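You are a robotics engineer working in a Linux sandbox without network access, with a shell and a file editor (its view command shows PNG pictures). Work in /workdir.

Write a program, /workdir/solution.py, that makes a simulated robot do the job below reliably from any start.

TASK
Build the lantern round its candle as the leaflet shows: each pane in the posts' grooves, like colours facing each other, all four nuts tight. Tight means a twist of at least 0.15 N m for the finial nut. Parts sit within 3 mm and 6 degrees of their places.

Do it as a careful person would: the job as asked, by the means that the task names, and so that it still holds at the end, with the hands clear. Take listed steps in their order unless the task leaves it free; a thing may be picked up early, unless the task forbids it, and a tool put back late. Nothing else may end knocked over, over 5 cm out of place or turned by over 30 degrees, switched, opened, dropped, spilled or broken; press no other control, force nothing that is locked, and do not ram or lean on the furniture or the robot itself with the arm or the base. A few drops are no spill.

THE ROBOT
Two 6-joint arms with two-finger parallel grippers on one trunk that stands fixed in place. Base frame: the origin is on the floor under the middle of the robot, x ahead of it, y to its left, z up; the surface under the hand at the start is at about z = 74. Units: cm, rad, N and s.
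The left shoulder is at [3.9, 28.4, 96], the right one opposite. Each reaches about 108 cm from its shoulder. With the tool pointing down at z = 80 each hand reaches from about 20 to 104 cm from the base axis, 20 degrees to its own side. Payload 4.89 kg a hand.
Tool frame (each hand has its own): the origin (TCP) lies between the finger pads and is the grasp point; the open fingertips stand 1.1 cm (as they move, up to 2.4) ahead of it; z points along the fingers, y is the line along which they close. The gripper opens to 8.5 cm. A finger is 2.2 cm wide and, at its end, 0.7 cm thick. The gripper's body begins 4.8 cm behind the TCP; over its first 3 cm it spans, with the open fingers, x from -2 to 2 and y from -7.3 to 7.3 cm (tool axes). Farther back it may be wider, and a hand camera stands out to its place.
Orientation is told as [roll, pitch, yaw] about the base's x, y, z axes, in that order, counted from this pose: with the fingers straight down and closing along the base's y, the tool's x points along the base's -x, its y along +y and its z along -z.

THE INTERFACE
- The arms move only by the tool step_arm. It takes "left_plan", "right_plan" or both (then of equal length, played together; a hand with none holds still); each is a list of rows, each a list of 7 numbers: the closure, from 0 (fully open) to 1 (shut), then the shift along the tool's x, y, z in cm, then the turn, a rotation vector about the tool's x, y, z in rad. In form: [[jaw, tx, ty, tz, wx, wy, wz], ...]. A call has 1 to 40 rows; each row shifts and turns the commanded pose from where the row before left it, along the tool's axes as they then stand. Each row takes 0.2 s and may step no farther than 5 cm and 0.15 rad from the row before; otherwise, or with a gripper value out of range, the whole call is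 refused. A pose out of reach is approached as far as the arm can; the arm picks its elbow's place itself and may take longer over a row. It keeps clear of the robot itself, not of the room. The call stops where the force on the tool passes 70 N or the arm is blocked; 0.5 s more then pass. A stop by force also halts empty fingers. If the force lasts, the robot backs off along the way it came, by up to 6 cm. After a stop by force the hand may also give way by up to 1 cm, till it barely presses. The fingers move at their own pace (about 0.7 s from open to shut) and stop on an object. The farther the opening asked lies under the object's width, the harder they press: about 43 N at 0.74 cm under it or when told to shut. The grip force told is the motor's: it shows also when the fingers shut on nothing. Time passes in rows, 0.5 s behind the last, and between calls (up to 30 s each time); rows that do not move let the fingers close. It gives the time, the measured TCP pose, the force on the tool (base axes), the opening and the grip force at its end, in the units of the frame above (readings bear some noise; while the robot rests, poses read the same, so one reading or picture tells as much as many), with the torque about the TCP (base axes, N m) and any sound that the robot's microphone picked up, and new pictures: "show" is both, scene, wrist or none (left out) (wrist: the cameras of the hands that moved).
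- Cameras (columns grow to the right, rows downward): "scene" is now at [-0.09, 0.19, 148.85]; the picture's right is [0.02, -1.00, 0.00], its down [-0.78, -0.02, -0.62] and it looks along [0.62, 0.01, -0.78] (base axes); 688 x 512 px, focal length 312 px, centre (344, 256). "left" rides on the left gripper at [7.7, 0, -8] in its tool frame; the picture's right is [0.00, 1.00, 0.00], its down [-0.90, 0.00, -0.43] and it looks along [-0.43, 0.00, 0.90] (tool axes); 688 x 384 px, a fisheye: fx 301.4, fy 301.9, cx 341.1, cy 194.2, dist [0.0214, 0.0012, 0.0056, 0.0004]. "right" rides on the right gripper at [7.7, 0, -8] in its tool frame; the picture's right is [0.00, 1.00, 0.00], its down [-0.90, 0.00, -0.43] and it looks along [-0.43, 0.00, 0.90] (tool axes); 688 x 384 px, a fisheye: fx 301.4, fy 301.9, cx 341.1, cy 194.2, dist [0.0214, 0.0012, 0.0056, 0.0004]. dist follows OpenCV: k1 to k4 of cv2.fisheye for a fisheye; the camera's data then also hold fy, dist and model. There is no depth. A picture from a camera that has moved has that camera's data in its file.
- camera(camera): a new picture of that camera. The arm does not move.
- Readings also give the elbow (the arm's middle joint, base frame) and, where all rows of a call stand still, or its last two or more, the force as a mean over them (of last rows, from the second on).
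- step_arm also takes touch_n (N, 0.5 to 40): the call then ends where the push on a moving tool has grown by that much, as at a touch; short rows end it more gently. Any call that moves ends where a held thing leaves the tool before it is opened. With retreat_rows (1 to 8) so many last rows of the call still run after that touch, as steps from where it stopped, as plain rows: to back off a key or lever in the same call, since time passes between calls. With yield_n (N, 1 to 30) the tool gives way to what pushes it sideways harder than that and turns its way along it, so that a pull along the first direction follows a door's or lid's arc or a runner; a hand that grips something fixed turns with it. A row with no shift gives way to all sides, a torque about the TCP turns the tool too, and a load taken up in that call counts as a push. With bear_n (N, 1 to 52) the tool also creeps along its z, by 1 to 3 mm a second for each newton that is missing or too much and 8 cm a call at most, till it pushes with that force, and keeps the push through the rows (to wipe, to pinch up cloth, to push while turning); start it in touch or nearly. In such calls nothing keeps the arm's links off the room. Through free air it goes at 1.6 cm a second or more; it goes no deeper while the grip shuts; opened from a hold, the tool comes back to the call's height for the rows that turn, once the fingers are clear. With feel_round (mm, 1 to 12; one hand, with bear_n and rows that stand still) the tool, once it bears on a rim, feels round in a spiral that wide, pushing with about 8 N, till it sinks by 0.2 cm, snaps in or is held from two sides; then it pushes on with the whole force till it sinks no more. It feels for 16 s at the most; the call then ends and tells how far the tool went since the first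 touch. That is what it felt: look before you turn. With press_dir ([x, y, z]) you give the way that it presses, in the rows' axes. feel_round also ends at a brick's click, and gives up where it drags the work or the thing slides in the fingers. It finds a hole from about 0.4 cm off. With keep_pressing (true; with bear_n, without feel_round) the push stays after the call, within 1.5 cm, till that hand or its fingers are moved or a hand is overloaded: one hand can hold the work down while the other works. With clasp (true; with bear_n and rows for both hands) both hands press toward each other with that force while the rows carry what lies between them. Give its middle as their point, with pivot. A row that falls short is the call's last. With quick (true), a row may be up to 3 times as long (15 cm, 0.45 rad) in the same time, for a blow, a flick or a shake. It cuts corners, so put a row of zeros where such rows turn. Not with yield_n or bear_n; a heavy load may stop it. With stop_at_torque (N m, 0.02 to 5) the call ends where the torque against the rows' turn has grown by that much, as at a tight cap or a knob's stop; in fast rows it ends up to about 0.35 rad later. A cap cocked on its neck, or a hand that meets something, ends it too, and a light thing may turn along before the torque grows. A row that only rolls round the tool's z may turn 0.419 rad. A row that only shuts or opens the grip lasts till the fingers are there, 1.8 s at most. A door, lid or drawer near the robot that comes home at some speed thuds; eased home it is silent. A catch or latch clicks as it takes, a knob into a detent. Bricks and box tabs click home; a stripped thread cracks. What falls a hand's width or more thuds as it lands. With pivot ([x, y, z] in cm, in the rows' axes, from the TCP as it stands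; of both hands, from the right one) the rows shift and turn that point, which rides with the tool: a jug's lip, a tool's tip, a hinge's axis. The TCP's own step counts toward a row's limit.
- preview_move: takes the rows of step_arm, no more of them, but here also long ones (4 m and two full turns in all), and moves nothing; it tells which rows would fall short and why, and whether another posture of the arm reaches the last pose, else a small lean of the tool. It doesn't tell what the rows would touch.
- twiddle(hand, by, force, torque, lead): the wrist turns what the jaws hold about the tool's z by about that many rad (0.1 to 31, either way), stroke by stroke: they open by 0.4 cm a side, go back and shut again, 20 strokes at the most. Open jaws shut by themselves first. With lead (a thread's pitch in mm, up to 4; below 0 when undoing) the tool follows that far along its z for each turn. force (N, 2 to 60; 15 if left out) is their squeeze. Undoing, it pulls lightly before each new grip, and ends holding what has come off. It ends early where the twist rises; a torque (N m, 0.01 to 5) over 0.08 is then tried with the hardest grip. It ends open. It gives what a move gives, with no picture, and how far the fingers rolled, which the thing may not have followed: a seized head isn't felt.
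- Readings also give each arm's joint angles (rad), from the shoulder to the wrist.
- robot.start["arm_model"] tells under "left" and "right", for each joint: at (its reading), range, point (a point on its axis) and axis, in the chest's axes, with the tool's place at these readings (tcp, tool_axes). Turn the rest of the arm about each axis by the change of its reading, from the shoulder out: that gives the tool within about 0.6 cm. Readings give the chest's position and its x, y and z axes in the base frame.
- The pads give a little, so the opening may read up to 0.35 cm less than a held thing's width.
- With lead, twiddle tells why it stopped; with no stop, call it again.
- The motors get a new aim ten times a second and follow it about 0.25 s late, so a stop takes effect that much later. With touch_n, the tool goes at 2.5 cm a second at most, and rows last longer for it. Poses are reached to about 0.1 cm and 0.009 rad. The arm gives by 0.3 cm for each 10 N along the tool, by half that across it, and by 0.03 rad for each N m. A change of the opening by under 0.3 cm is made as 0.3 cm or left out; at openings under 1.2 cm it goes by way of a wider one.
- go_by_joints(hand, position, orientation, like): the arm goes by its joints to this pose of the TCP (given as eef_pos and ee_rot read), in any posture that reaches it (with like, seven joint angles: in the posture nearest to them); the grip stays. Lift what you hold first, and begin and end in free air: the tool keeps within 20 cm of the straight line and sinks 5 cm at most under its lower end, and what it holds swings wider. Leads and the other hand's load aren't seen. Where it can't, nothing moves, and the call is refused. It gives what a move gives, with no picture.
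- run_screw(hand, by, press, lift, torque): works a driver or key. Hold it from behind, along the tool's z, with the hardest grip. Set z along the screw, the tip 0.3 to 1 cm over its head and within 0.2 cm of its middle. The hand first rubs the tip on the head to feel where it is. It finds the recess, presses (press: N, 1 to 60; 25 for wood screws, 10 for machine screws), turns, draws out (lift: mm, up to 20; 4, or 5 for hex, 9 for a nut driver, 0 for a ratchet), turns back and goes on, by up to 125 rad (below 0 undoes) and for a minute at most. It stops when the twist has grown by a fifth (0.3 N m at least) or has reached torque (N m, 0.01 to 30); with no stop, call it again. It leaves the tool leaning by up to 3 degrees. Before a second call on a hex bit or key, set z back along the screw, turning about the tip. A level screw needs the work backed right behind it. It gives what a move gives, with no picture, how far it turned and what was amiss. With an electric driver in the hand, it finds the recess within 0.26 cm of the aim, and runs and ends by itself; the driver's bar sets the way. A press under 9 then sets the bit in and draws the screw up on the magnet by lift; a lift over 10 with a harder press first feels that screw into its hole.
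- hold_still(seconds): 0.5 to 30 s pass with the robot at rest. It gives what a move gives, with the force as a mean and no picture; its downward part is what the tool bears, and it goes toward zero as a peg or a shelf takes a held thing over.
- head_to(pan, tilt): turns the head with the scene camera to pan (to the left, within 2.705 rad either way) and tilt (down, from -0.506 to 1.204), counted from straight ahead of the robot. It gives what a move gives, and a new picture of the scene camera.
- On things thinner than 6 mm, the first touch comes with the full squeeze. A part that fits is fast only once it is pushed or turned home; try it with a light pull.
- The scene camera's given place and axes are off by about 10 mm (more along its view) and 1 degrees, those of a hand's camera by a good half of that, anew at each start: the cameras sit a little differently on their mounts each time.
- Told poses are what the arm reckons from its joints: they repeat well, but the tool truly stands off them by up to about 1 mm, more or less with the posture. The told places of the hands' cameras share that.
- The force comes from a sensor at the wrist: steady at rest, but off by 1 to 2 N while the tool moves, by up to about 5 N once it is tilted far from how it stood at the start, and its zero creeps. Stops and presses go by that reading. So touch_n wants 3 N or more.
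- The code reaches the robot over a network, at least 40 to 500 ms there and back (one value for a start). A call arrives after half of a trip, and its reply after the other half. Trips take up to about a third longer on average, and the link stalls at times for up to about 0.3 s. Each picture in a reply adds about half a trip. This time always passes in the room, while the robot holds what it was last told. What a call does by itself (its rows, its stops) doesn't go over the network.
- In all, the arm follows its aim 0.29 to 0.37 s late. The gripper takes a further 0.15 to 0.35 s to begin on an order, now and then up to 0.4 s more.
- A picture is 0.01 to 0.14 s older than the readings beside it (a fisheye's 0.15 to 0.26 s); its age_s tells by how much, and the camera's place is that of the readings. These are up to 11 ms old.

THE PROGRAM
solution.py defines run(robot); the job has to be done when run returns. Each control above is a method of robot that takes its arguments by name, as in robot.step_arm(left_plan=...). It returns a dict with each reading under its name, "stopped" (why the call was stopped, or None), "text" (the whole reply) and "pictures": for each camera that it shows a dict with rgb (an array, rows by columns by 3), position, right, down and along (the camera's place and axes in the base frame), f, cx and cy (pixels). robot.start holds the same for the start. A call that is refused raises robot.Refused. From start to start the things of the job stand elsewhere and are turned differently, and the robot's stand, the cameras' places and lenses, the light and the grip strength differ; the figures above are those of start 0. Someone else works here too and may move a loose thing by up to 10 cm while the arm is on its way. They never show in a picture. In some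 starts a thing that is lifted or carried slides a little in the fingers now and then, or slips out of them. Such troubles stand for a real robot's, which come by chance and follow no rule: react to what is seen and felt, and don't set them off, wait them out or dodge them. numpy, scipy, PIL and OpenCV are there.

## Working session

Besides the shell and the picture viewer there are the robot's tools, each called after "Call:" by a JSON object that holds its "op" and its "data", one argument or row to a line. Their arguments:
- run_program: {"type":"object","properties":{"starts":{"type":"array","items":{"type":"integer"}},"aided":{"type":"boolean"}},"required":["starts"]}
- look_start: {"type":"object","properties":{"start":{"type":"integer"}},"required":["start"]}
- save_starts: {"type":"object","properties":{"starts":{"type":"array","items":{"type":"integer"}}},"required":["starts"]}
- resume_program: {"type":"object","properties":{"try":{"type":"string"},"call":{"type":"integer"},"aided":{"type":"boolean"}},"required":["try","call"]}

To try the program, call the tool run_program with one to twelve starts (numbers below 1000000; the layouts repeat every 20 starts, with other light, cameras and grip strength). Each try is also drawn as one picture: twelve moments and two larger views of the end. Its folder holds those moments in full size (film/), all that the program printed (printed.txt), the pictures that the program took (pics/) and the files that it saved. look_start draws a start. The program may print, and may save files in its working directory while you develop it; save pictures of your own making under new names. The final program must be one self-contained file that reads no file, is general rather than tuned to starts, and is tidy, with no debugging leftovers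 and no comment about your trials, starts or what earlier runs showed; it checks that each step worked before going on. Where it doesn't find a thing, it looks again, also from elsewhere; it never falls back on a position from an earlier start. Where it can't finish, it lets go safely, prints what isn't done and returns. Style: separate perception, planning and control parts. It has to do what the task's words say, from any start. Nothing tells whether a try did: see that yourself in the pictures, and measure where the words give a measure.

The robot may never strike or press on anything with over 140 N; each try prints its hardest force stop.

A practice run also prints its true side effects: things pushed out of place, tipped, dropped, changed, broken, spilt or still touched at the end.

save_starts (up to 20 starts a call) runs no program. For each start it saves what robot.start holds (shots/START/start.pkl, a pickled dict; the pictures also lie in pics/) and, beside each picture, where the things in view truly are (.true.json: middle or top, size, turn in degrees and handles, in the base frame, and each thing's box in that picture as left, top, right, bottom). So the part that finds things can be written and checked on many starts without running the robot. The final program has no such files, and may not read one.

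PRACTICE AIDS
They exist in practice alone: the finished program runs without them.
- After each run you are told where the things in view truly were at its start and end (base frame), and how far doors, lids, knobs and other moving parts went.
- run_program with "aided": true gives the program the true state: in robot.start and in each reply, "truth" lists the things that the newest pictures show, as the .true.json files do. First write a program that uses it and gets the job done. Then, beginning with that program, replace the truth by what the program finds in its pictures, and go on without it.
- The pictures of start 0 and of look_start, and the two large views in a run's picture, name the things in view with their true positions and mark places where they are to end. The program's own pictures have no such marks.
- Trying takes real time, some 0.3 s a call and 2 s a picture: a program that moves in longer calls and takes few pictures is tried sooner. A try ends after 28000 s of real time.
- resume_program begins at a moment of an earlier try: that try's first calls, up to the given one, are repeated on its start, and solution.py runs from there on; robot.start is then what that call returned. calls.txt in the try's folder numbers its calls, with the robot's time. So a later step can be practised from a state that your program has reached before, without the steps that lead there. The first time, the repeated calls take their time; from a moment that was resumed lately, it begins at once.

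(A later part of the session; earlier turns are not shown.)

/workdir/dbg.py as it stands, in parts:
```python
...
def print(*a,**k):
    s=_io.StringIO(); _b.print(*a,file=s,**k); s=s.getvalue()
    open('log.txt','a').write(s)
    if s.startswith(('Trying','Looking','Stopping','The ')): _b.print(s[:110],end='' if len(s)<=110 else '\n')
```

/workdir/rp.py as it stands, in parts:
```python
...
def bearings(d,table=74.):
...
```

```bash
cd /workdir; cat src/g_job.py
```

```text
from f_screw import *
# =============================================================================
# The job
# =============================================================================

OUTWARD = {"left": 1, "right": -1}
NOMINAL_TABLE = 74.0
SURVEY_SPOTS = ((48, 32), (68, 32), (88, 32), (84, 9), (66, 9), (48, 9))
CALIBRATION_POSES = (((0, 0, 28), 0, 0), ((0, 4, 20), -QUARTER, 0.4), ((0, -4, 19), -QUARTER, -0.45),
                     ((0, 4, 19), QUARTER, -0.45), ((0, 0, 18), QUARTER, 0), ((0, 0, 18), 0, 0))
# Where a part is tried that doesn't go in at once, as x, y and turn. A pane's two ends each seek their own groove.
HOLE_SPOTS = sorted(((0.12 * (n + m % 2 / 2), 0.1 * m, 0) for n, m in product(range(-3, 4), repeat=2)),
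                    key=lambda spot: np.hypot(*spot[:2]))[:19]
GROOVE_SPOTS = sorted(((x, 0.05 * (n + m), 0.05 * (n - m) / PANE_HALF)
                       for x in (0, -0.2, 0.2) for n, m in product(range(-3, 4), repeat=2)),
                      key=lambda spot: np.linalg.norm(np.multiply(spot, (1, 1, 1.6 * PANE_HALF))))[:37]
PLACE_TOLERANCE, TURN_TOLERANCE = 0.3, np.radians(4)
SLIDE_ROOM, HOVER = 2.5, 4.0
MOST_WEIGHT = 3.4
TRIES = 8


class Job:
    """Keeps track of what is where, and builds the lantern part by part."""

    def __init__(self, robot):
        self.arms = {side: Arm(robot, side) for side in OUTWARD}
        self.table = NOMINAL_TABLE
        self.bases = {}             # the base's pose as each hand reckons it
        self.built = {}             # for each filled seat, the part, posed from the base
        self.tight = []             # the seats of the nuts that are tight
        self.loose = []             # all that stands beside the lantern
        self.screwing = None
        self.jostled = False        # whether the lantern may have been pushed since it was last located
        self.table_top = None
        self.let_go_at = pose()     # where a hand last parted with something
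        self.surveys = 0

    # ---- what is where

    def lantern(self, side="left"):
        base = self.bases[side]
        return [Thing("base", base)] + [Thing(part.kind, base @ part.pose, part.colour) for part in self.built.values()]

    def things(self, side="left", without=None):
        return [thing for thing in self.loose if thing is not without] + self.lantern(side)

    def planner(self, things=None):
        hands = {side: (arm.reach, arm.aim) for side, arm in self.arms.items()}
        return Planner(hands, self.bases["left"], things or self.things(), self.table_top)

    def move_lantern(self, side, base):
        change = base @ inverse(self.bases[side])
        self.bases = {hand: change @ old for hand, old in self.bases.items()}

    # ---- moving about

    def safe_height(self, arm, tool):
        if not self.bases:
            return self.table + 22
        return max(safe_height(self.things(), frame, arm.held) for frame in (arm.aim, tool)) + bool(arm.held) * SLIDE_ROOM

    def go(self, arm, tool):
        """Takes this hand to a pose, once the other one is out of the way."""
        for other in self.arms.values():
            if other is not arm:
                self.park(other)
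        arm.travel(tool, self.safe_height(arm, tool))

    def park(self, arm):
        rest = tool_pose([45, 50 * OUTWARD[arm.side], self.table + 30])
        if gap(arm.aim, rest) > 1:
            arm.travel(rest, self.safe_height(arm, rest))

    def view_from(self, arm, tool, spare=1.5):
        self.go(arm, arm.reach.within(tool, spare))
        return arm.look()

    # ---- looking

    def survey_views(self, arm):
        """Pictures of the hand's half of the table. Each survey takes them from other places."""
        x, y = ((0, 0), (4, 5), (-4, -4))[self.surveys % 3]
        arm.grip(FULL_OPENING)
        views = [self.view_from(arm, tool_pose([ahead + x, (aside + y) * OUTWARD[arm.side], self.table + 33],
                                               0, -0.2 if ahead < 80 else 0))
                 for ahead, aside in SURVEY_SPOTS]
        arm.wood = wood_tint(views, self.table)
        for view in views:
            view.wood = arm.wood
        return views

    def survey_both(self):
        views = {side: self.survey_views(arm) for side, arm in self.arms.items()}
        self.surveys += 1
        return views, Evidence(views["left"] + views["right"], self.table)

    def get_bearings(self):
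        """Finds the base, calibrates both hands' cameras on it to one table height, and maps the table."""
        self.bases = {}
        views, evidence = self.survey_both()
        base, shots, bases = Finder(evidence).base(), {}, {}
        if base is None:
            raise Setback("the base isn't to be seen")
        for side in ("right", "left"):
            shots[side] = [self.view_from(self.arms[side], tool_pose(base[:3, 3] + offset, yaw, tilt))
                           for offset, yaw, tilt in CALIBRATION_POSES] + views[side]
        rough = {side: calibrate(shots[side], base, 0.15)[0].pose for side in shots}
        table = np.mean([found[2, 3] for found in rough.values()])
        for side, arm in self.arms.items():
            fit, arm.mount = calibrate(shots[side], at_height(rough[side], table), 0)
            print("      calibration", side, fit.share(), P(rough[side]), P(fit.pose), fit.mount_step) #DBG
            if fit.share() < 0.75:
                raise Setback("the base isn't where it was seen")
            bases[side] = fit.pose
            for view in views[side]:
                view.camera = view.tool @ arm.mount
        self.bases, self.table = bases, table
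        self.take_stock(Evidence(views["left"] + views["right"], self.table))

    def take_stock(self, evidence):
        """Lists what stands beside the lantern. Where a part is lacking, it may have fallen."""
        finder, wanted = Finder(evidence), Counter(seat.kind for seat in SEATS if seat not in self.built)
        self.loose, self.table_top = finder.all_round(self.bases["left"], wanted), finder.top
        lacking = wanted - Counter(thing.kind for thing in self.loose)
        for kind, guess in (("candle", finder.stray_candles), ("post", finder.stray_posts)):
            if lacking[kind]:
                stray = find_stray(evidence.views, kind, guess(self.things()), self.things(), self.let_go_at)
                self.loose += [stray] if stray else []
        if lacking["nut"]:
            self.loose += finder.stray_nuts(lacking["nut"], self.things())
        print("\n      stock", [(t.name, *np.round(t.pose[:2, 3], 1).tolist()) for t in self.loose]) #DBG

    def survey(self):
        """Maps the table anew, and follows the lantern if it has been moved."""
        views, evidence = self.survey_both()
        base, parts, views = self.bases["left"], list(self.built.values()), views["left"] + views["right"]
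        fit = fit_lantern(views, base, parts, [], 0.5)
        print("      resurvey", fit.share(), P(inverse(base) @ fit.pose)) #DBG
        found = Finder(evidence).base(any(part.kind == "roof" for part in parts)) if fit.share() < 0.55 else None
        if found is not None:
            guess = upright([*found[:2, 3], base[2, 3]], yaw_of(base) + wrapped(yaw_of(found) - yaw_of(base), QUARTER))
            fit = max(fit, fit_lantern(views, guess, parts, [], 1.5), key=Fit.share)
        if fit.share() >= 0.55 and corner_shift(base, fit.pose) > 0.25:
            self.move_lantern("left", fit.pose)
            self.jostled = True
        self.take_stock(evidence)

    def locate_lantern(self, arm):
        """Measures the lantern's place from three sides. Returns the views."""
        base = self.bases[arm.side]
        spot = [*base[:2, 3], self.safe_height(arm, tool_pose(base[:3, 3])) + 1]
        views = [self.view_from(arm, arm.reach.upright_tool(spot, roll)) for roll in (-2.1, 0, 2.1)]
        fit = fit_lantern(views, base, list(self.built.values()), self.loose, 0.4)
        print(f"      located {arm.side}: {len(fit.met)} {fit.share():.2f}", P(inverse(base) @ fit.pose)[[0, 1, 5]], self.jostled) #DBG
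        if fit.share() >= 0.55:
            self.move_lantern(arm.side, fit.pose)
            self.jostled = False
        return views

    def sight_lantern(self, arm, view):
        """Checks that the lantern stands where it did, as far as the view shows it."""
        base = self.bases[arm.side]
        fit = fit_lantern([view], base, list(self.built.values()), self.loose, 0.2)
        print(f"      lantern: {len(fit.met)} {fit.share():.2f}", P(inverse(base) @ fit.pose)[[0, 1, 5]]) #DBG
        if len(fit.met) >= 30 and (fit.share() < 0.35 or corner_shift(base, fit.pose) > 0.5):
            self.jostled = True
            raise Setback("the lantern isn't where it was")

    def remeasure(self, arm, thing, view):
        found = measure_resting(view, thing, self.things(arm.side, thing))
        if found is None:
            raise Setback(f"the {thing.name} isn't where it was seen")
        thing.pose = found

    def views_of(self, transfer):
        """Looks at the part from the safe height, from up to three sides. Yields the views so far."""
        arm, thing = self.arms[transfer.side], transfer.thing
        pick, views = thing.pose @ transfer.grip, []
        arm.grip(HANDLING[thing.kind].opening)
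        above = arm.reach.within(at_height(pick, self.safe_height(arm, pick) + 1))
        sideways = [arm.reach.upright_tool(above[:3, 3], roll) @ pose([-4, 0, -2]) for roll in (QUARTER, -QUARTER)]
        for tool in (above, *sideways):
            views.append(self.view_from(arm, tool))
            if thing.kind != "nut":
                self.remeasure(arm, thing, views[-1])
            yield views

    def look_over(self, transfer):
        """Checks that the part is there, and finds out how a nut rests, where a wick is and where the grooves are."""
        thing, looks = transfer.thing, self.views_of(transfer)
        if thing.kind == "nut":
            poses = (nut_attitude(views, thing, self.things(transfer.side, thing)) for views in looks)
            found = next((found for found in poses if found is not None), None)
            if found is None:
                raise Setback("the nut isn't where it was seen")
            thing.pose = found
        elif thing.kind == "candle" and lean_of(thing.pose) > 1:
            thing.pose = wick_ahead(list(looks)[-1], thing)
        elif thing.kind == "candle" and not thing.toppled:
            if not any(wick_on_top(views[-1], thing) for views in looks):
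                thing.pose = thing.end_for_end().pose
        elif thing.kind == "post" and not thing.toppled:
            for views in looks:
                thing.pose, clarity = grooves_ahead(views, thing.pose)
                print("      grooves", round(clarity, 2)) #DBG
                if clarity > 0.25:
                    break
        else:
            next(looks)

    def confirm(self, arm, part):
        """Looks at a part that was just put down. Returns its pose, or None where it can't be made out."""
        above = at_height(tool_pose(part.pose[:3, 3], yaw_of(arm.aim)), self.safe_height(arm, arm.aim) + 2)
        for tool in (above, above @ pose([-4, 3, -2]), above @ pose([-4, -3, -2])):
            view = self.view_from(arm, tool)
            found = measure_resting(view, part, self.things(arm.side), 0.25)
            if found is not None and (part.kind != "candle" or wick_on_top(view, Thing("candle", found))):
                return found
        return None

    # ---- choosing

    def open_seats(self, name):
        return [seat for seat in SEATS if seat.name == name and seat not in self.built]

    def next_step(self, parts):
        """The next transfer for these parts; where there is no other, one that leaves the hand hardly any room."""
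        planner, seats = self.planner(), self.open_seats(parts[0].name)
        return planner.next_step(parts, seats) or replace(planner, margin=0.05).next_step(parts, seats)

    def settle(self, plan, *arguments):
        """What the plan gives once the thing that it moves has been looked over, or None."""
        seen = []
        while (transfer := plan(*arguments)) and transfer.thing not in seen:
            self.look_over(transfer)
            seen.append(transfer.thing)
        return transfer

    # ---- picking up

    def take(self, arm, thing, grip):
        """Comes down on the thing with open fingers and grips it."""
        pick, handling = thing.pose @ grip, HANDLING[thing.kind]
        arm.move(at_height(pick, thing.top + 3.5))
        if arm.feel(pick):
            raise Setback(f"something is in the way of the {thing.name}")
        arm.grip(0)
        if not handling.width[0] <= arm.opening <= handling.width[1]:
            raise Setback(f"the fingers didn't close on the {thing.name}")
        landing = between_pads(inverse(arm.pose) @ pick, thing.kind == "roof")
        arm.held = Thing(thing.kind, landing @ inverse(grip), thing.colour)

    def pick_up(self, transfer):
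        arm, thing = self.arms[transfer.side], transfer.thing
        arm.grip(HANDLING[thing.kind].opening)
        self.go(arm, at_height(thing.pose @ transfer.grip, thing.top + 5))
        self.remeasure(arm, thing, arm.look())
        idle = arm.force[2]
        self.take(arm, thing, transfer.grip)
        print("      moment", arm.reading[arm.side + "_moment"], arm.force) #DBG
        self.loose.remove(thing)
        self.lift_off(arm, idle)

    def lift_off(self, arm, idle):
        """Lifts the load clear of its holder, and sets it back if the weight tells that the holder has come along."""
        low, load = arm.aim, arm.held
        arm.move(arm.reach.within(raised(low, 3.2), SPARE_REACH), stride=0.8)
        print(f"      weight {load.name}: {idle - arm.force[2]:.2f}") #DBG
        if idle - arm.force[2] > MOST_WEIGHT:
            arm.feel(low, 15)
            arm.release(HANDLING[load.kind].opening)
            raise Setback(f"something hangs on the {load.name}")

    # ---- putting down

    def hover(self, arm, goal):
        """Holds the load a little above the goal, and allows for how far it has sunk or turned in the fingers.

        Returns the view from there, or None if it's unclear how the load sits.
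        """
        view = self.view_from(arm, raised(goal, HOVER) @ inverse(arm.held.pose), SPARE_REACH)
        drop = measure_drop(view, arm.held)
        if drop is None:
            return None
        arm.held.pose = shifted(arm.held.pose, -drop * view.tool[2, :3])
        if arm.held.kind == "roof":
            arm.held.pose = arm.held.pose @ upright([0, 0, 0], measure_spin(view, arm.held))
        return view

    def line_up(self, arm, goal):
        """Brings the load's foot just over the place where it meets the lantern on its way to the goal."""
        mouth = at_height(goal, self.bases[arm.side][2, 3] + HANDLING[arm.held.kind].entry)
        for _ in range(3):
            view = self.hover(arm, mouth)
            if view is None:
                raise Setback(f"the {arm.held.name} has slid in the fingers")
            self.sight_lantern(arm, arm.loaded(view))
            if not arm.feel(raised(mouth, 0.3) @ inverse(arm.held.pose)):
                return arm.centre_load(goal)
            self.jostled = True
        raise Setback(f"something is in the way of the {arm.held.name}")

    def enter(self, arm, goal):
        """Dips the load's foot from just over its entry into its hole or grooves, trying spot after spot round the goal."""
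        top, start = arm.aim[2, 3], arm.height_over(goal)
        for x, y, turn in GROOVE_SPOTS if arm.held.kind == "pane" else HOLE_SPOTS:
            arm.centre_load(goal @ upright([x, y, 0], turn))
            touched = arm.feel(raised(arm.aim, -min(1.5, start + 0.4)), 4, 0.15)
            if not touched or arm.height_over(goal) < max(start - 1, 0.35):
                return
            print("      caught at", np.round([x, y, turn * 4.5, arm.height_over(goal)], 2)) #DBG
            self.jostled = True
            arm.follow(at_height(arm.aim, top))
        raise Setback(f"the {arm.held.name} doesn't go in")

    def lower(self, arm, goal):
        """Lets the load down its rod or grooves till it stands."""
        for force in (6, 9, 12):
            if arm.height_over(goal) < 0.35:
                break
            if not arm.feel(raised(arm.aim, -max(arm.height_over(goal) - 1, 0)), force):
                arm.feel(raised(arm.aim, -arm.height_over(goal) - 1), force, 0.15)
            print("      lowered", force, round(arm.height_over(goal), 2), arm.force) #DBG
        if arm.height_over(goal) > 0.5 and not has_sunk(arm.look(), arm.held, arm.height_over(goal)):
            raise Setback(f"the {arm.held.name} doesn't go all the way down")

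    def put_on(self, arm, goal):
        """Puts the load into its place in the lantern; a nut is started on its thread."""
        if arm.held.kind == "nut":
            self.screwing = Screwing(arm)
            turn = yaw_of(self.screwing.wound_up(goal[:3, 3]) @ arm.held.pose)
            self.line_up(arm, upright(goal[:3, 3], turn))
            self.screwing.start()
        else:
            self.line_up(arm, goal)
            self.enter(arm, goal)
            self.lower(arm, goal)

    def set_down(self, arm, goal):
        """Stands or lays the load on the table, by touch."""
        self.hover(arm, raised(goal, 2))
        tool = goal @ inverse(arm.held.pose)
        if not arm.feel(raised(tool, 0.8), 6):
            arm.feel(raised(tool, -0.8), 4, 0.15)

    def slot_in(self, arm, goal):
        """Puts a pane into a slot of the rack, by touch."""
        self.hover(arm, raised(goal, PANE_HEIGHT))
        arm.feel(raised(goal, RACK_TOP - RACK_FLOOR + 0.3) @ inverse(arm.held.pose))
        self.enter(arm, goal)
        self.lower(arm, goal)

    def put_back(self, arm, thing):
        """Returns the load to where it was taken from; a post is stood on the table instead."""
        self.rise(arm)
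        goals, base = [thing.pose], self.bases[arm.side]
        if thing.kind == "post":
            spots = [base @ seat.pose for seat in self.planner().open_spots(thing)]
            goals = [spot for spot in spots
                     if clearance(arm.reach, spot @ inverse(arm.held.pose), arm.held, self.things()) > 0.4] + goals
        (self.slot_in if thing.kind == "pane" else self.set_down)(arm, goals[0])
        arm.release(HANDLING[thing.kind].opening - 0.4)

    def rise(self, arm):
        height = max(arm.aim[2, 3], self.safe_height(arm, arm.aim))
        arm.follow(arm.reach.within(at_height(arm.aim, height), SPARE_REACH), stride=1.5)

    # ---- the whole

    def bring(self, transfer):
        """Carries out a transfer. Returns the part as it then stands."""
        arm, thing = self.arms[transfer.side], transfer.thing
        print(f"   t={arm.reading['time_s']} {transfer.side} {thing.name} from", thing.pose[:2, 3], "yaw", round(yaw_of(thing.pose @ transfer.grip), 2), "tilt", round(lean_of(transfer.grip), 2), "to", transfer.place[:3, 3]) #DBG
        if self.jostled or thing.kind == "pane":
            self.locate_lantern(arm)
        part = Thing(thing.kind, self.bases[arm.side] @ transfer.place, thing.colour)
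        try:
            self.pick_up(transfer)
            (self.put_on if transfer.seat in SEATS else self.set_down)(arm, part.pose)
        except Setback:
            if arm.held:
                print("      putting back") #DBG
                self.put_back(arm, thing)
            elif gap(arm.aim @ inverse(transfer.grip), part.pose) < 1:      # lost right over its place: it may be in
                arm.release(HANDLING[thing.kind].opening - 0.4)
                found = self.confirm(arm, part)
                if found is not None:
                    return Thing(part.kind, found, part.colour)
            raise
        finally:
            self.let_go_at = arm.aim
        arm.release(HANDLING[thing.kind].opening - 0.4)
        if thing.kind != "nut" or transfer.seat not in SEATS:
            if self.jostled:
                self.locate_lantern(arm)
                part.pose = self.bases[arm.side] @ transfer.place
            found = self.confirm(arm, part)
            part.pose = part.pose if found is None else found
        return part

    def fill(self, name):
        """Puts one more part of this name into the lantern. Returns its seat."""
        parts = sorted((thing for thing in self.loose if thing.name == name), key=lambda thing: -thing.pose[0, 3])
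        if not parts:
            raise Setback(f"no {name} is to be seen")
        for _ in range(7):
            transfer = self.settle(self.next_step, parts)
            if transfer is None:
                raise Setback(f"no hand can get at the {name}")
            part, base = self.bring(transfer), self.bases[transfer.side]
            miss = inverse(base @ transfer.place) @ part.pose
            print("      seated", P(miss)[[0, 1, 5]]) #DBG
            if transfer.seat in SEATS and gap(miss, pose()) < PLACE_TOLERANCE and abs(yaw_of(miss)) < TURN_TOLERANCE:
                place = transfer.place @ miss if name == "roof" else transfer.place
                self.built[transfer.seat] = Thing(part.kind, place, part.colour)
                return transfer.seat
            self.loose.append(part)
            parts = [part] if part.name == name else parts
        raise Setback(f"the {name} doesn't come to sit right")

    def turn_post(self, post, turn):
        """Turns a post of the lantern a little, by shifting a pane that stands in its groove."""
        seat = min((seat for seat in self.built if seat.kind == "pane"), key=lambda seat: gap(seat.pose, post.pose))
        base = self.bases["left"]
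        pane = Thing("pane", base @ seat.pose, seat.colour)
        others = [thing for thing in self.things() if thing.kind != "pane" or gap(thing.pose, pane.pose) > 1]
        transfer = self.planner(others).assembly(pane, [seat])
        if transfer is None:
            raise Setback("no hand can square the post")
        arm = self.arms[transfer.side]
        goal = self.bases[arm.side] @ seat.pose
        push = np.cross(np.sign(turn) * UP, goal[:3, 3] - (self.bases[arm.side] @ post.pose)[:3, 3]) / ROD_OFFSET
        arm.grip(HANDLING["pane"].opening)
        self.go(arm, raised(goal @ transfer.grip, 5))
        self.take(arm, Thing("pane", goal, seat.colour), transfer.grip)
        arm.centre_load(shifted(goal, GROOVE_PLAY * push))
        arm.centre_load(goal)
        arm.release(HANDLING["pane"].opening - 0.4)

    def square_posts(self):
        """Checks that the panes have left the posts square, and sets them right if not."""
        arm, posts = self.arms["right"], [seat for seat in SEATS if seat.kind == "post"]
        for _ in range(5):
            views = self.locate_lantern(arm)
            turns = {post: measure_turn(views, self.bases[arm.side] @ post.pose, self.lantern(arm.side)) for post in posts}
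            print("      turns", np.degrees(list(turns.values()))) #DBG
            worst = max(posts, key=lambda post: abs(turns[post]))
            if abs(turns[worst]) < TURN_TOLERANCE:
                return
            self.turn_post(worst, -turns[worst])
        print("A post stays a little out of square.")

    def fasten(self, seat):
        """Screws the nut that was last put on tight."""
        arm = self.screwing.arm
        position = (self.bases[arm.side] @ seat.pose @ grip_on(*HANDLING["nut"].contacts, HANDLING["nut"].ahead))[:3, 3]
        if np.linalg.norm(arm.aim[:3, 3] - position) > 1.5:
            arm.release(HANDLING["nut"].opening)
            self.go(arm, self.screwing.wound_up(position + 3.5 * UP))
            if arm.feel(self.screwing.wound_up(position)):
                raise Setback("something is in the way of the nut")
        self.screwing.finish(position)
        self.tight.append(seat)

    def free_the_nuts(self):
        """Moves those nuts into the open that the finished lantern would keep the hands from."""
        base, seats = self.bases["left"], self.open_seats("nut")
        finished = [Thing("base", base)] + [Thing(seat.kind, base @ seat.pose) for seat in SEATS if seat.kind != "nut"]
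        fixtures = [thing for thing in self.loose if thing.kind in ("leaflet", "board", "rack")]
        for nut in [thing for thing in self.loose if thing.kind == "nut" and gap(thing.pose, base) < 18]:
            if not self.planner(finished + fixtures).assembly(nut, seats):
                transfer = self.settle(lambda: self.planner().aside(nut))
                if transfer:
                    self.loose.append(self.bring(transfer))

    def free_hands(self):
        """Opens and raises the hands; what one still holds is first stood on whatever lies below it."""
        for arm in self.arms.values():
            if arm.held:
                arm.feel(at_height(arm.aim, self.table), 4)
            if arm.jaw == 1:
                arm.release(min(arm.opening + 1.5, FULL_OPENING))
            self.rise(arm)

    def persist(self, step, *arguments):
        """Carries out a step; after a setback it looks round afresh and tries again."""
        for attempt in range(TRIES):
            try:
                if attempt:
                    self.free_hands()
                    if self.bases:
                        self.survey()
                return step(*arguments)
            except Setback as setback:
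                if attempt == TRIES - 1:
                    raise
                print(f"Looking again: {setback}.")

    def build(self):
        self.persist(self.get_bearings)
        for name in [seat.name for seat in SEATS]:
            if name == "roof":
                self.persist(self.square_posts)
            seat = self.persist(self.fill, name)
            if name == "candle":
                self.persist(self.free_the_nuts)
            if name == "nut":
                self.persist(self.fasten, seat)

    def undone(self):
        return [seat.name for seat in SEATS if seat not in (self.tight if seat.kind == "nut" else self.built)]

    def withdraw(self):
        self.free_hands()
        for arm in self.arms.values():
            self.park(arm)


def run(robot):
    job = Job(robot)
    try:
        job.build()
        print("The lantern is built, and its four nuts are tight.")
    except (Setback, robot.Refused) as setback:
        print(f"Stopping: {setback}. Not done: {', '.join(job.undone())}.")
    try:
        job.withdraw()
    except (Setback, robot.Refused) as setback:
        print(f"The hands couldn't be drawn back: {setback}.")
```

```bash
cd /workdir; python3 - <<'E'
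import cv2,glob,numpy as np
F=sorted(f for f in glob.glob('runs/046_start121/pics/*.png') if '/000_' not in f)[:12]
ims=[cv2.resize(cv2.imread(f),None,fx=.75,fy=.75,interpolation=cv2.INTER_AREA) for f in F]
cv2.imwrite('v/a.png',np.vstack([np.hstack(ims[i:i+3]) for i in range(0,12,3)]))
E
```

```text
(no output)
```

View /workdir/v/a.png

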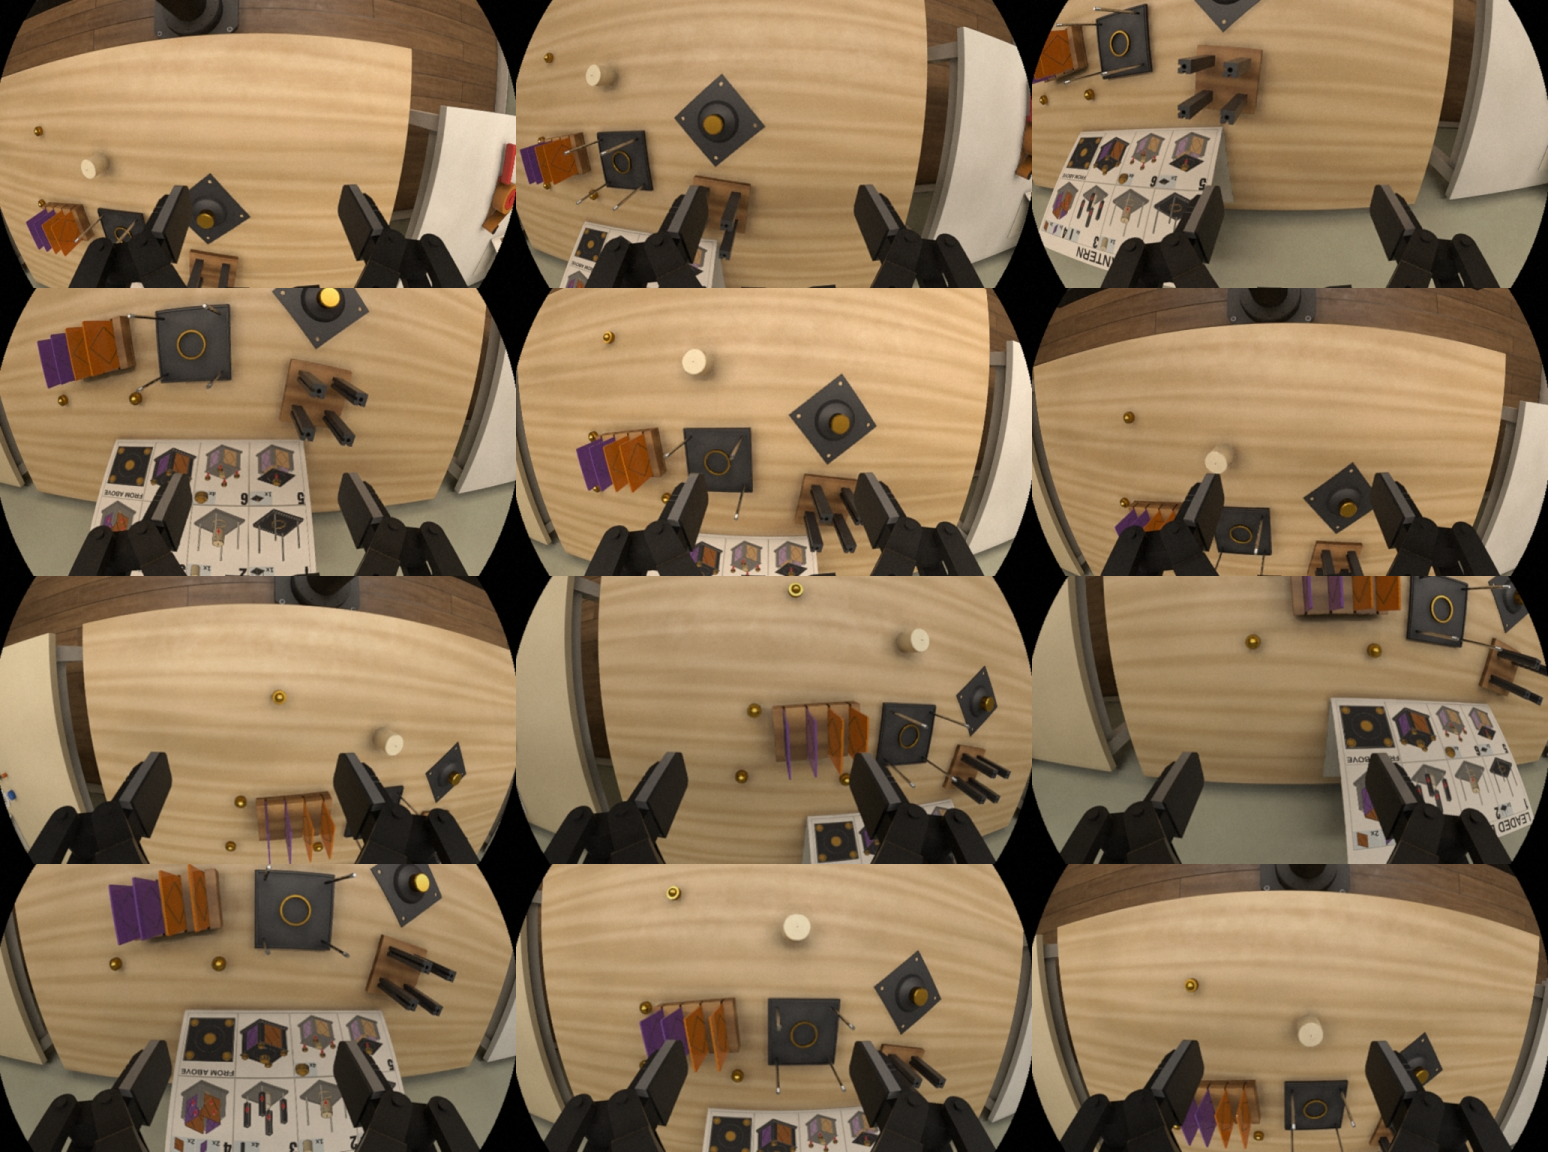

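```bash
cd /workdir; ls runs | tr '\n' ' '; echo; grep -n "\.rgb\|colours(" src/*.py; sed -n 140,400p src/b_fit.py | grep -n "def \|rgb" ; grep -n "PEG_OFFSET\|BOARD_TOP\|POST_HEIGHT =\|POST_HALF\b.*=" src/a_geometry.py; du -sh runs; df -h . | tail -1
```

```text
002_start5 003_start4 004_start4 005_start4 006_start4 007_start4 008_start4 009_start4 010_start4 011_start4 012_start4 013_start4 014_start4 015_start0 015_start1 015_start2 015_start3 016_start1 016_start2 016_start3 016_start5 016_start6 016_start7 016_start8 016_start9 017_start4 018_start0 019_start1 019_start2 019_start3 019_start4 019_start5 019_start6 019_start7 019_start8 020_start10 020_start11 020_start13 020_start3 020_start4 020_start5 020_start8 020_start9 021_start0 021_start1 021_start12 021_start14 021_start15 021_start16 021_start17 021_start18 021_start19 021_start2 021_start6 021_start7 022_start20 022_start24 022_start29 022_start35 023_start42 023_start44 023_start49 023_start52 024_start0 025_start14 025_start21 025_start22 025_start23 025_start25 025_start26 025_start27 025_start28 026_start14 026_start25 026_start28 026_start3 027_start14 027_start25 027_start3 028_start17 028_start25 028_start26 028_start3 029_start12 029_start19 029_start2 029_start7 030_start30 030_start31 030_start32 030_start33 030_start34 030_start36 030_start37 030_start38 031_start39 031_start40 031_start41 031_start43 031_start45 031_start46 031_start47 031_start48 032_start50 032_start51 032_start53 032_start54 032_start55 032_start56 032_start57 032_start58 033_start51 034_start59 034_start60 034_start61 034_start62 034_start63 034_start64 034_start65 034_start66 035_start62 035_start67 035_start68 035_start69 035_start70 035_start71 035_start72 036_start73 036_start74 036_start75 036_start76 036_start77 036_start78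 036_start79 036_start80 037_start73 037_start81 037_start82 037_start83 038_start84 038_start85 038_start86 038_start87 038_start88 038_start89 038_start90 038_start91 039_start90 040_start90 040_start92 040_start93 040_start94 041_start90 042_start90 043_start100 043_start101 043_start102 043_start95 043_start96 043_start97 043_start98 043_start99 044_start103 044_start104 044_start105 044_start106 044_start107 044_start108 044_start109 044_start110 045_start111 045_start112 045_start113 045_start114 045_start115 045_start116 045_start117 045_start118 046_start119 046_start120 046_start121 046_start122 046_start123 046_start124 046_start125 046_start126 
src/b_fit.py:13:        self.rgb = picture["rgb"].astype(np.float32)
src/b_fit.py:50:        pixels, (rows, columns) = self.project(points), self.rgb.shape[:2]
src/b_fit.py:61:    def colours(self, pixels):
src/b_fit.py:62:        return resample(self.rgb, pixels)
src/b_fit.py:230:    profiles = np.maximum(view.colours(grid).mean(2), 0) + 1
src/c_find.py:21:    seen = [tints(view.colours(view.project(spots[view.sees(spots)]))) for view in views]
src/c_find.py:31:    red, blue, light = np.moveaxis(tints(cv2.GaussianBlur(view.rgb, (0, 0), 1.0)) - [*view.wood, 0], -1, 0)
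src/c_find.py:78:        total, pictures = 0, [(tints(view.rgb)[..., 2], layers[-1]) for view, layers in zip(self.views, self.layers)]
src/c_measure.py:102:    light = tints(view.colours(view.project(disc)))[..., 2]
src/c_measure.py:115:            light = tints(view.colours(view.project(across)))[..., 2]
src/c_measure.py:161:            middle, left, right = (tints(view.colours(view.project(carry_points(side, notch + [0, y, 0]))))
8:def candle_edges(eye):
16:def standing_candle_edges(eye):
24:def post_edges(eye):
38:def pane_edges(eye, tint):
59:def roof_edges(eye):
69:def nut_edges(eye):
85:def find_steps(view, pixels, normals, contrasts, reach):
114:    def share(self, *names):
119:def match_edges(view, camera, place, model, reach, hidden):
138:def fit_edges(views, model, start, spread, reaches=(6, 3, 1.5, 1.5), mount_spread=(0,) * 6, hidden=None,
148:    def poses(step):
152:    def misses(step):
173:def calibrate(views, base, height_leeway):
27:POST_HALF, POST_HEIGHT, BORE_RADIUS = 1.0, 11.0, 0.35
36:BOARD_HALF, BOARD_TOP, PEG_TOP, PEG_OFFSET = 6.0, 1.4, 3.0, 3.3
195:    "board": [block(BOARD_HALF, BOARD_HALF, BOARD_TOP), *(cylinder(ROD_RADIUS, PEG_TOP, at) for at in corners(PEG_OFFSET))],
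15G	runs
/dev/vda        252G   17G   65G  20% /
```

```bash
cd /workdir; sed -n '/^class Fit/,$p' src/b_fit.py; grep -h "^posts\|posts \[" runs/*/printed.txt | sed 's/.*posts/posts/' | sort | uniq -c | sort -k3 | awk '{$1="";print}' | tr '\n' ';' | cut -c1-6000
```

```text
class Fit:
    """A fitted pose, and for each point that was in view its edge's name and whether it was met."""
    pose: np.ndarray
    mount_step: np.ndarray
    names: np.ndarray
    met: np.ndarray

    def share(self, *names):
        chosen = np.isin(self.names, names) if names else np.ones(len(self.met), bool)
        return float(self.met[chosen].mean()) if chosen.sum() >= 2 else 0.0


def match_edges(view, camera, place, model, reach, hidden):
    """Model points with the pixels at which their edges show, the edges' normals and their strength."""
    local = inverse(camera) @ place
    edges = model(inverse(local)[:3, 3])
    world = carry_points(place, edges.rows[:, 0])
    keep = view.sees(world)
    if hidden:
        keep &= ~hidden(view, world)
    points, along, outward, contrasts = edges.rows[keep].transpose(1, 0, 2)
    if not len(points):
        return points, np.zeros((0, 2)), np.zeros((0, 2)), np.zeros(0), edges.names[keep]
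    pixels, ahead, outside = (view.pixels(carry_points(local, points + 0.01 * way)) for way in (0, along, outward))
    normals = (ahead - pixels)[:, ::-1] * [-1, 1]
    normals *= np.where(((outside - pixels) * normals).sum(1) < 0, -1, 1)[:, None]
    normals /= np.linalg.norm(normals, axis=1, keepdims=True) + 1e-12
    offsets, strength = find_steps(view, pixels, normals, contrasts, reach)
    return points, pixels + offsets[:, None] * normals, normals, strength, edges.names[keep]


def fit_edges(views, model, start, spread, reaches=(6, 3, 1.5, 1.5), mount_spread=(0,) * 6, hidden=None,
              pivot=(0, 0, 0)):
    """Moves a model from its start pose until its edges lie on those in the views.

    spread tells how far each shift and turn about the pivot may be off (0 holds it);
    mount_spread does the same for the camera on its hand.
    """
    spread = np.array([*spread, *mount_spread], float)
    free, step = np.flatnonzero(spread), np.zeros(12)

    def poses(step):
        place = nudged(start @ pose(pivot), step[:6]) @ inverse(pose(pivot))
        return place, [nudged(view.camera, step[6:]) for view in views]

    def misses(step):
        place, cameras = poses(step)
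        return np.concatenate([
            ((view.pixels(carry_points(inverse(camera) @ place, points)) - pixels) * normals).sum(1)
            for view, camera, (points, pixels, normals, _, _) in zip(views, cameras, matches)])

    for reach in reaches:
        place, cameras = poses(step)
        matches = [match_edges(view, camera, place, model, reach, hidden) for view, camera in zip(views, cameras)]
        strength = np.concatenate([match[3] for match in matches])
        trust = np.clip((strength - 1.5) / 8, 0, 1) / 0.5 ** 2
        for softness in (0.6 * reach, 0.3 * reach, 0.25 * reach):
            miss = misses(step)
            slopes = np.stack([(misses(step + 1e-4 * np.eye(12)[n]) - miss) / 1e-4 for n in free], 1)
            weighted = slopes.T * trust / (1 + (miss / softness) ** 2)
            prior = 1 / spread[free] ** 2
            step[free] -= np.linalg.solve(weighted @ slopes + np.diag(prior), weighted @ miss + prior * step[free])
    met = (np.abs(misses(step)) < reaches[-1] - 0.2) & (strength > 2.5)
    return Fit(poses(step)[0], step[6:], np.concatenate([match[4] for match in matches]), met)


def calibrate(views, base, height_leeway):
    """The base's pose and the camera's true mount, from one hand's views of the base."""
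    fit = fit_edges(views, base_edges, base, (2, 2, height_leeway, 0, 0, 0.1), (16, 10, 5, 2.5, 1.5, 1.5),
                    mount_spread=(0.6, 0.6, 0.6, 0.015, 0.015, 0.015))
    return fit, nudged(inverse(views[0].tool) @ views[0].camera, fit.mount_step)
 posts [0.0, 0.0, 0.0, 0.0]; posts [0.69, 0.71, 0.83, 0.75]; posts [0.71, 0.63, 0.74, 0.78]; posts [0.71, 0.65, 0.73, 0.75]; posts [0.72, 0.72, 0.85, 0.73]; posts [0.89, 0.6, 0.72, 0.94]; posts [0.93, 0.0, 0.75, 0.93];
```

```bash
cd /workdir; cp -r src old/src_h; mkdir -p cache; cat > m105.py <<'E'
import sys,os,io,contextlib
os.environ['OMP_NUM_THREADS']='1'; os.environ['OPENBLAS_NUM_THREADS']='1'
from rp import *
cv2.setNumThreads(1)
ds=sorted(d[5:] for d in glob.glob('runs/04[03456]_*')+glob.glob('runs/038_*'))[int(sys.argv[1])::2]
for d in ds:
    buf=io.StringIO()
    try:
        with contextlib.redirect_stdout(buf): F,mounts,wood,bases,loose=bearings(d)
    except Exception as e: print(d,'ERR',e); continue
    pickle.dump((mounts,wood,bases,[(t.kind,t.pose,t.colour) for t in loose]),open(f'cache/{d}.pkl','wb'))
    print(d,len(loose),[l for l in buf.getvalue().split('\n') if l.startswith('posts')],flush=True)
E
(python3 m105.py 0 > v/l0.txt & python3 m105.py 1 > v/l1.txt; wait); sort v/l0.txt v/l1.txt
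```

```text
038_start84 17 ['posts [0.77, 0.7, 0.77, 0.87]']
038_start85 17 ['posts [0.73, 0.64, 0.75, 0.88]']
038_start86 17 ['posts [0.8, 0.75, 0.74, 0.83]']
038_start87 17 ['posts [0.86, 0.74, 0.91, 0.91]']
038_start88 17 ['posts [0.83, 0.68, 0.66, 0.89]']
038_start89 17 ['posts [0.82, 0.8, 0.82, 0.76]']
038_start90 17 ['posts [0.85, 0.77, 0.89, 0.95]']
038_start91 17 ['posts [0.8, 0.64, 0.6, 0.82]']
040_start90 17 ['posts [0.85, 0.77, 0.88, 0.95]']
040_start92 17 ['posts [0.86, 0.79, 0.76, 0.86]']
040_start93 17 ['posts [0.94, 0.82, 0.78, 0.94]']
040_start94 17 ['posts [0.8, 0.71, 0.75, 0.9]']
043_start100 17 ['posts [0.74, 0.66, 0.85, 0.8]']
043_start101 17 ['posts [0.91, 0.67, 0.7, 0.85]']
043_start102 17 ['posts [0.96, 0.88, 0.88, 0.77]']
043_start95 17 ['posts [0.91, 0.92, 0.73, 0.74]']
043_start96 17 ['posts [0.87, 0.66, 0.72, 0.83]']
043_start97 17 ['posts [0.93, 0.64, 0.71, 0.93]']
043_start98 17 ['posts [0.76, 0.73, 0.67, 0.83]']
043_start99 17 ['posts [0.84, 0.78, 0.67, 0.82]']
044_start103 17 ['posts [0.71, 0.68, 0.65, 0.77]']
044_start104 17 ['posts [0.8, 0.84, 0.79, 0.9]']
044_start105 17 ['posts [0.75, 0.69, 0.68, 0.89]']
044_start106 17 ['posts [0.79, 0.75, 0.81, 0.86]']
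044_start107 17 ['posts [0.78, 0.66, 0.94, 0.83]']
044_start108 17 ['posts [0.86, 0.75, 0.71, 0.91]']
044_start109 17 ['posts [0.78, 0.78, 0.78, 0.79]']
044_start110 17 ['posts [0.87, 0.82, 0.87, 0.93]']
045_start111 17 ['posts [0.59, 0.64, 0.59, 0.66]']
045_start112 17 ['posts [0.8, 0.73, 0.72, 0.85]']
045_start113 17 ['posts [0.91, 0.7, 0.7, 0.94]']
045_start114 17 ['posts [0.77, 0.76, 0.71, 0.88]']
045_start115 17 ['posts [0.93, 0.92, 0.72, 0.77]']
045_start116 17 ['posts [0.83, 0.64, 0.67, 0.85]']
045_start117 17 ['posts [0.92, 0.66, 0.72, 0.94]']
045_start118 17 ['posts [0.79, 0.79, 0.75, 0.82]']
046_start119 17 ['posts [0.81, 0.83, 0.74, 0.85]']
046_start120 17 ['posts [0.75, 0.64, 0.83, 0.8]']
046_start121 16 ['posts [0.9, 0.65, 0.58, 0.8]']
046_start122 17 ['posts [0.94, 0.82, 0.87, 0.79]']
046_start123 17 ['posts [0.66, 0.68, 0.7, 0.77]']
046_start124 17 ['posts [0.78, 0.77, 0.75, 0.9]']
046_start125 17 ['posts [0.82, 0.76, 0.75, 0.91]']
046_start126 17 ['posts [0.84, 0.78, 0.73, 0.79]']
```

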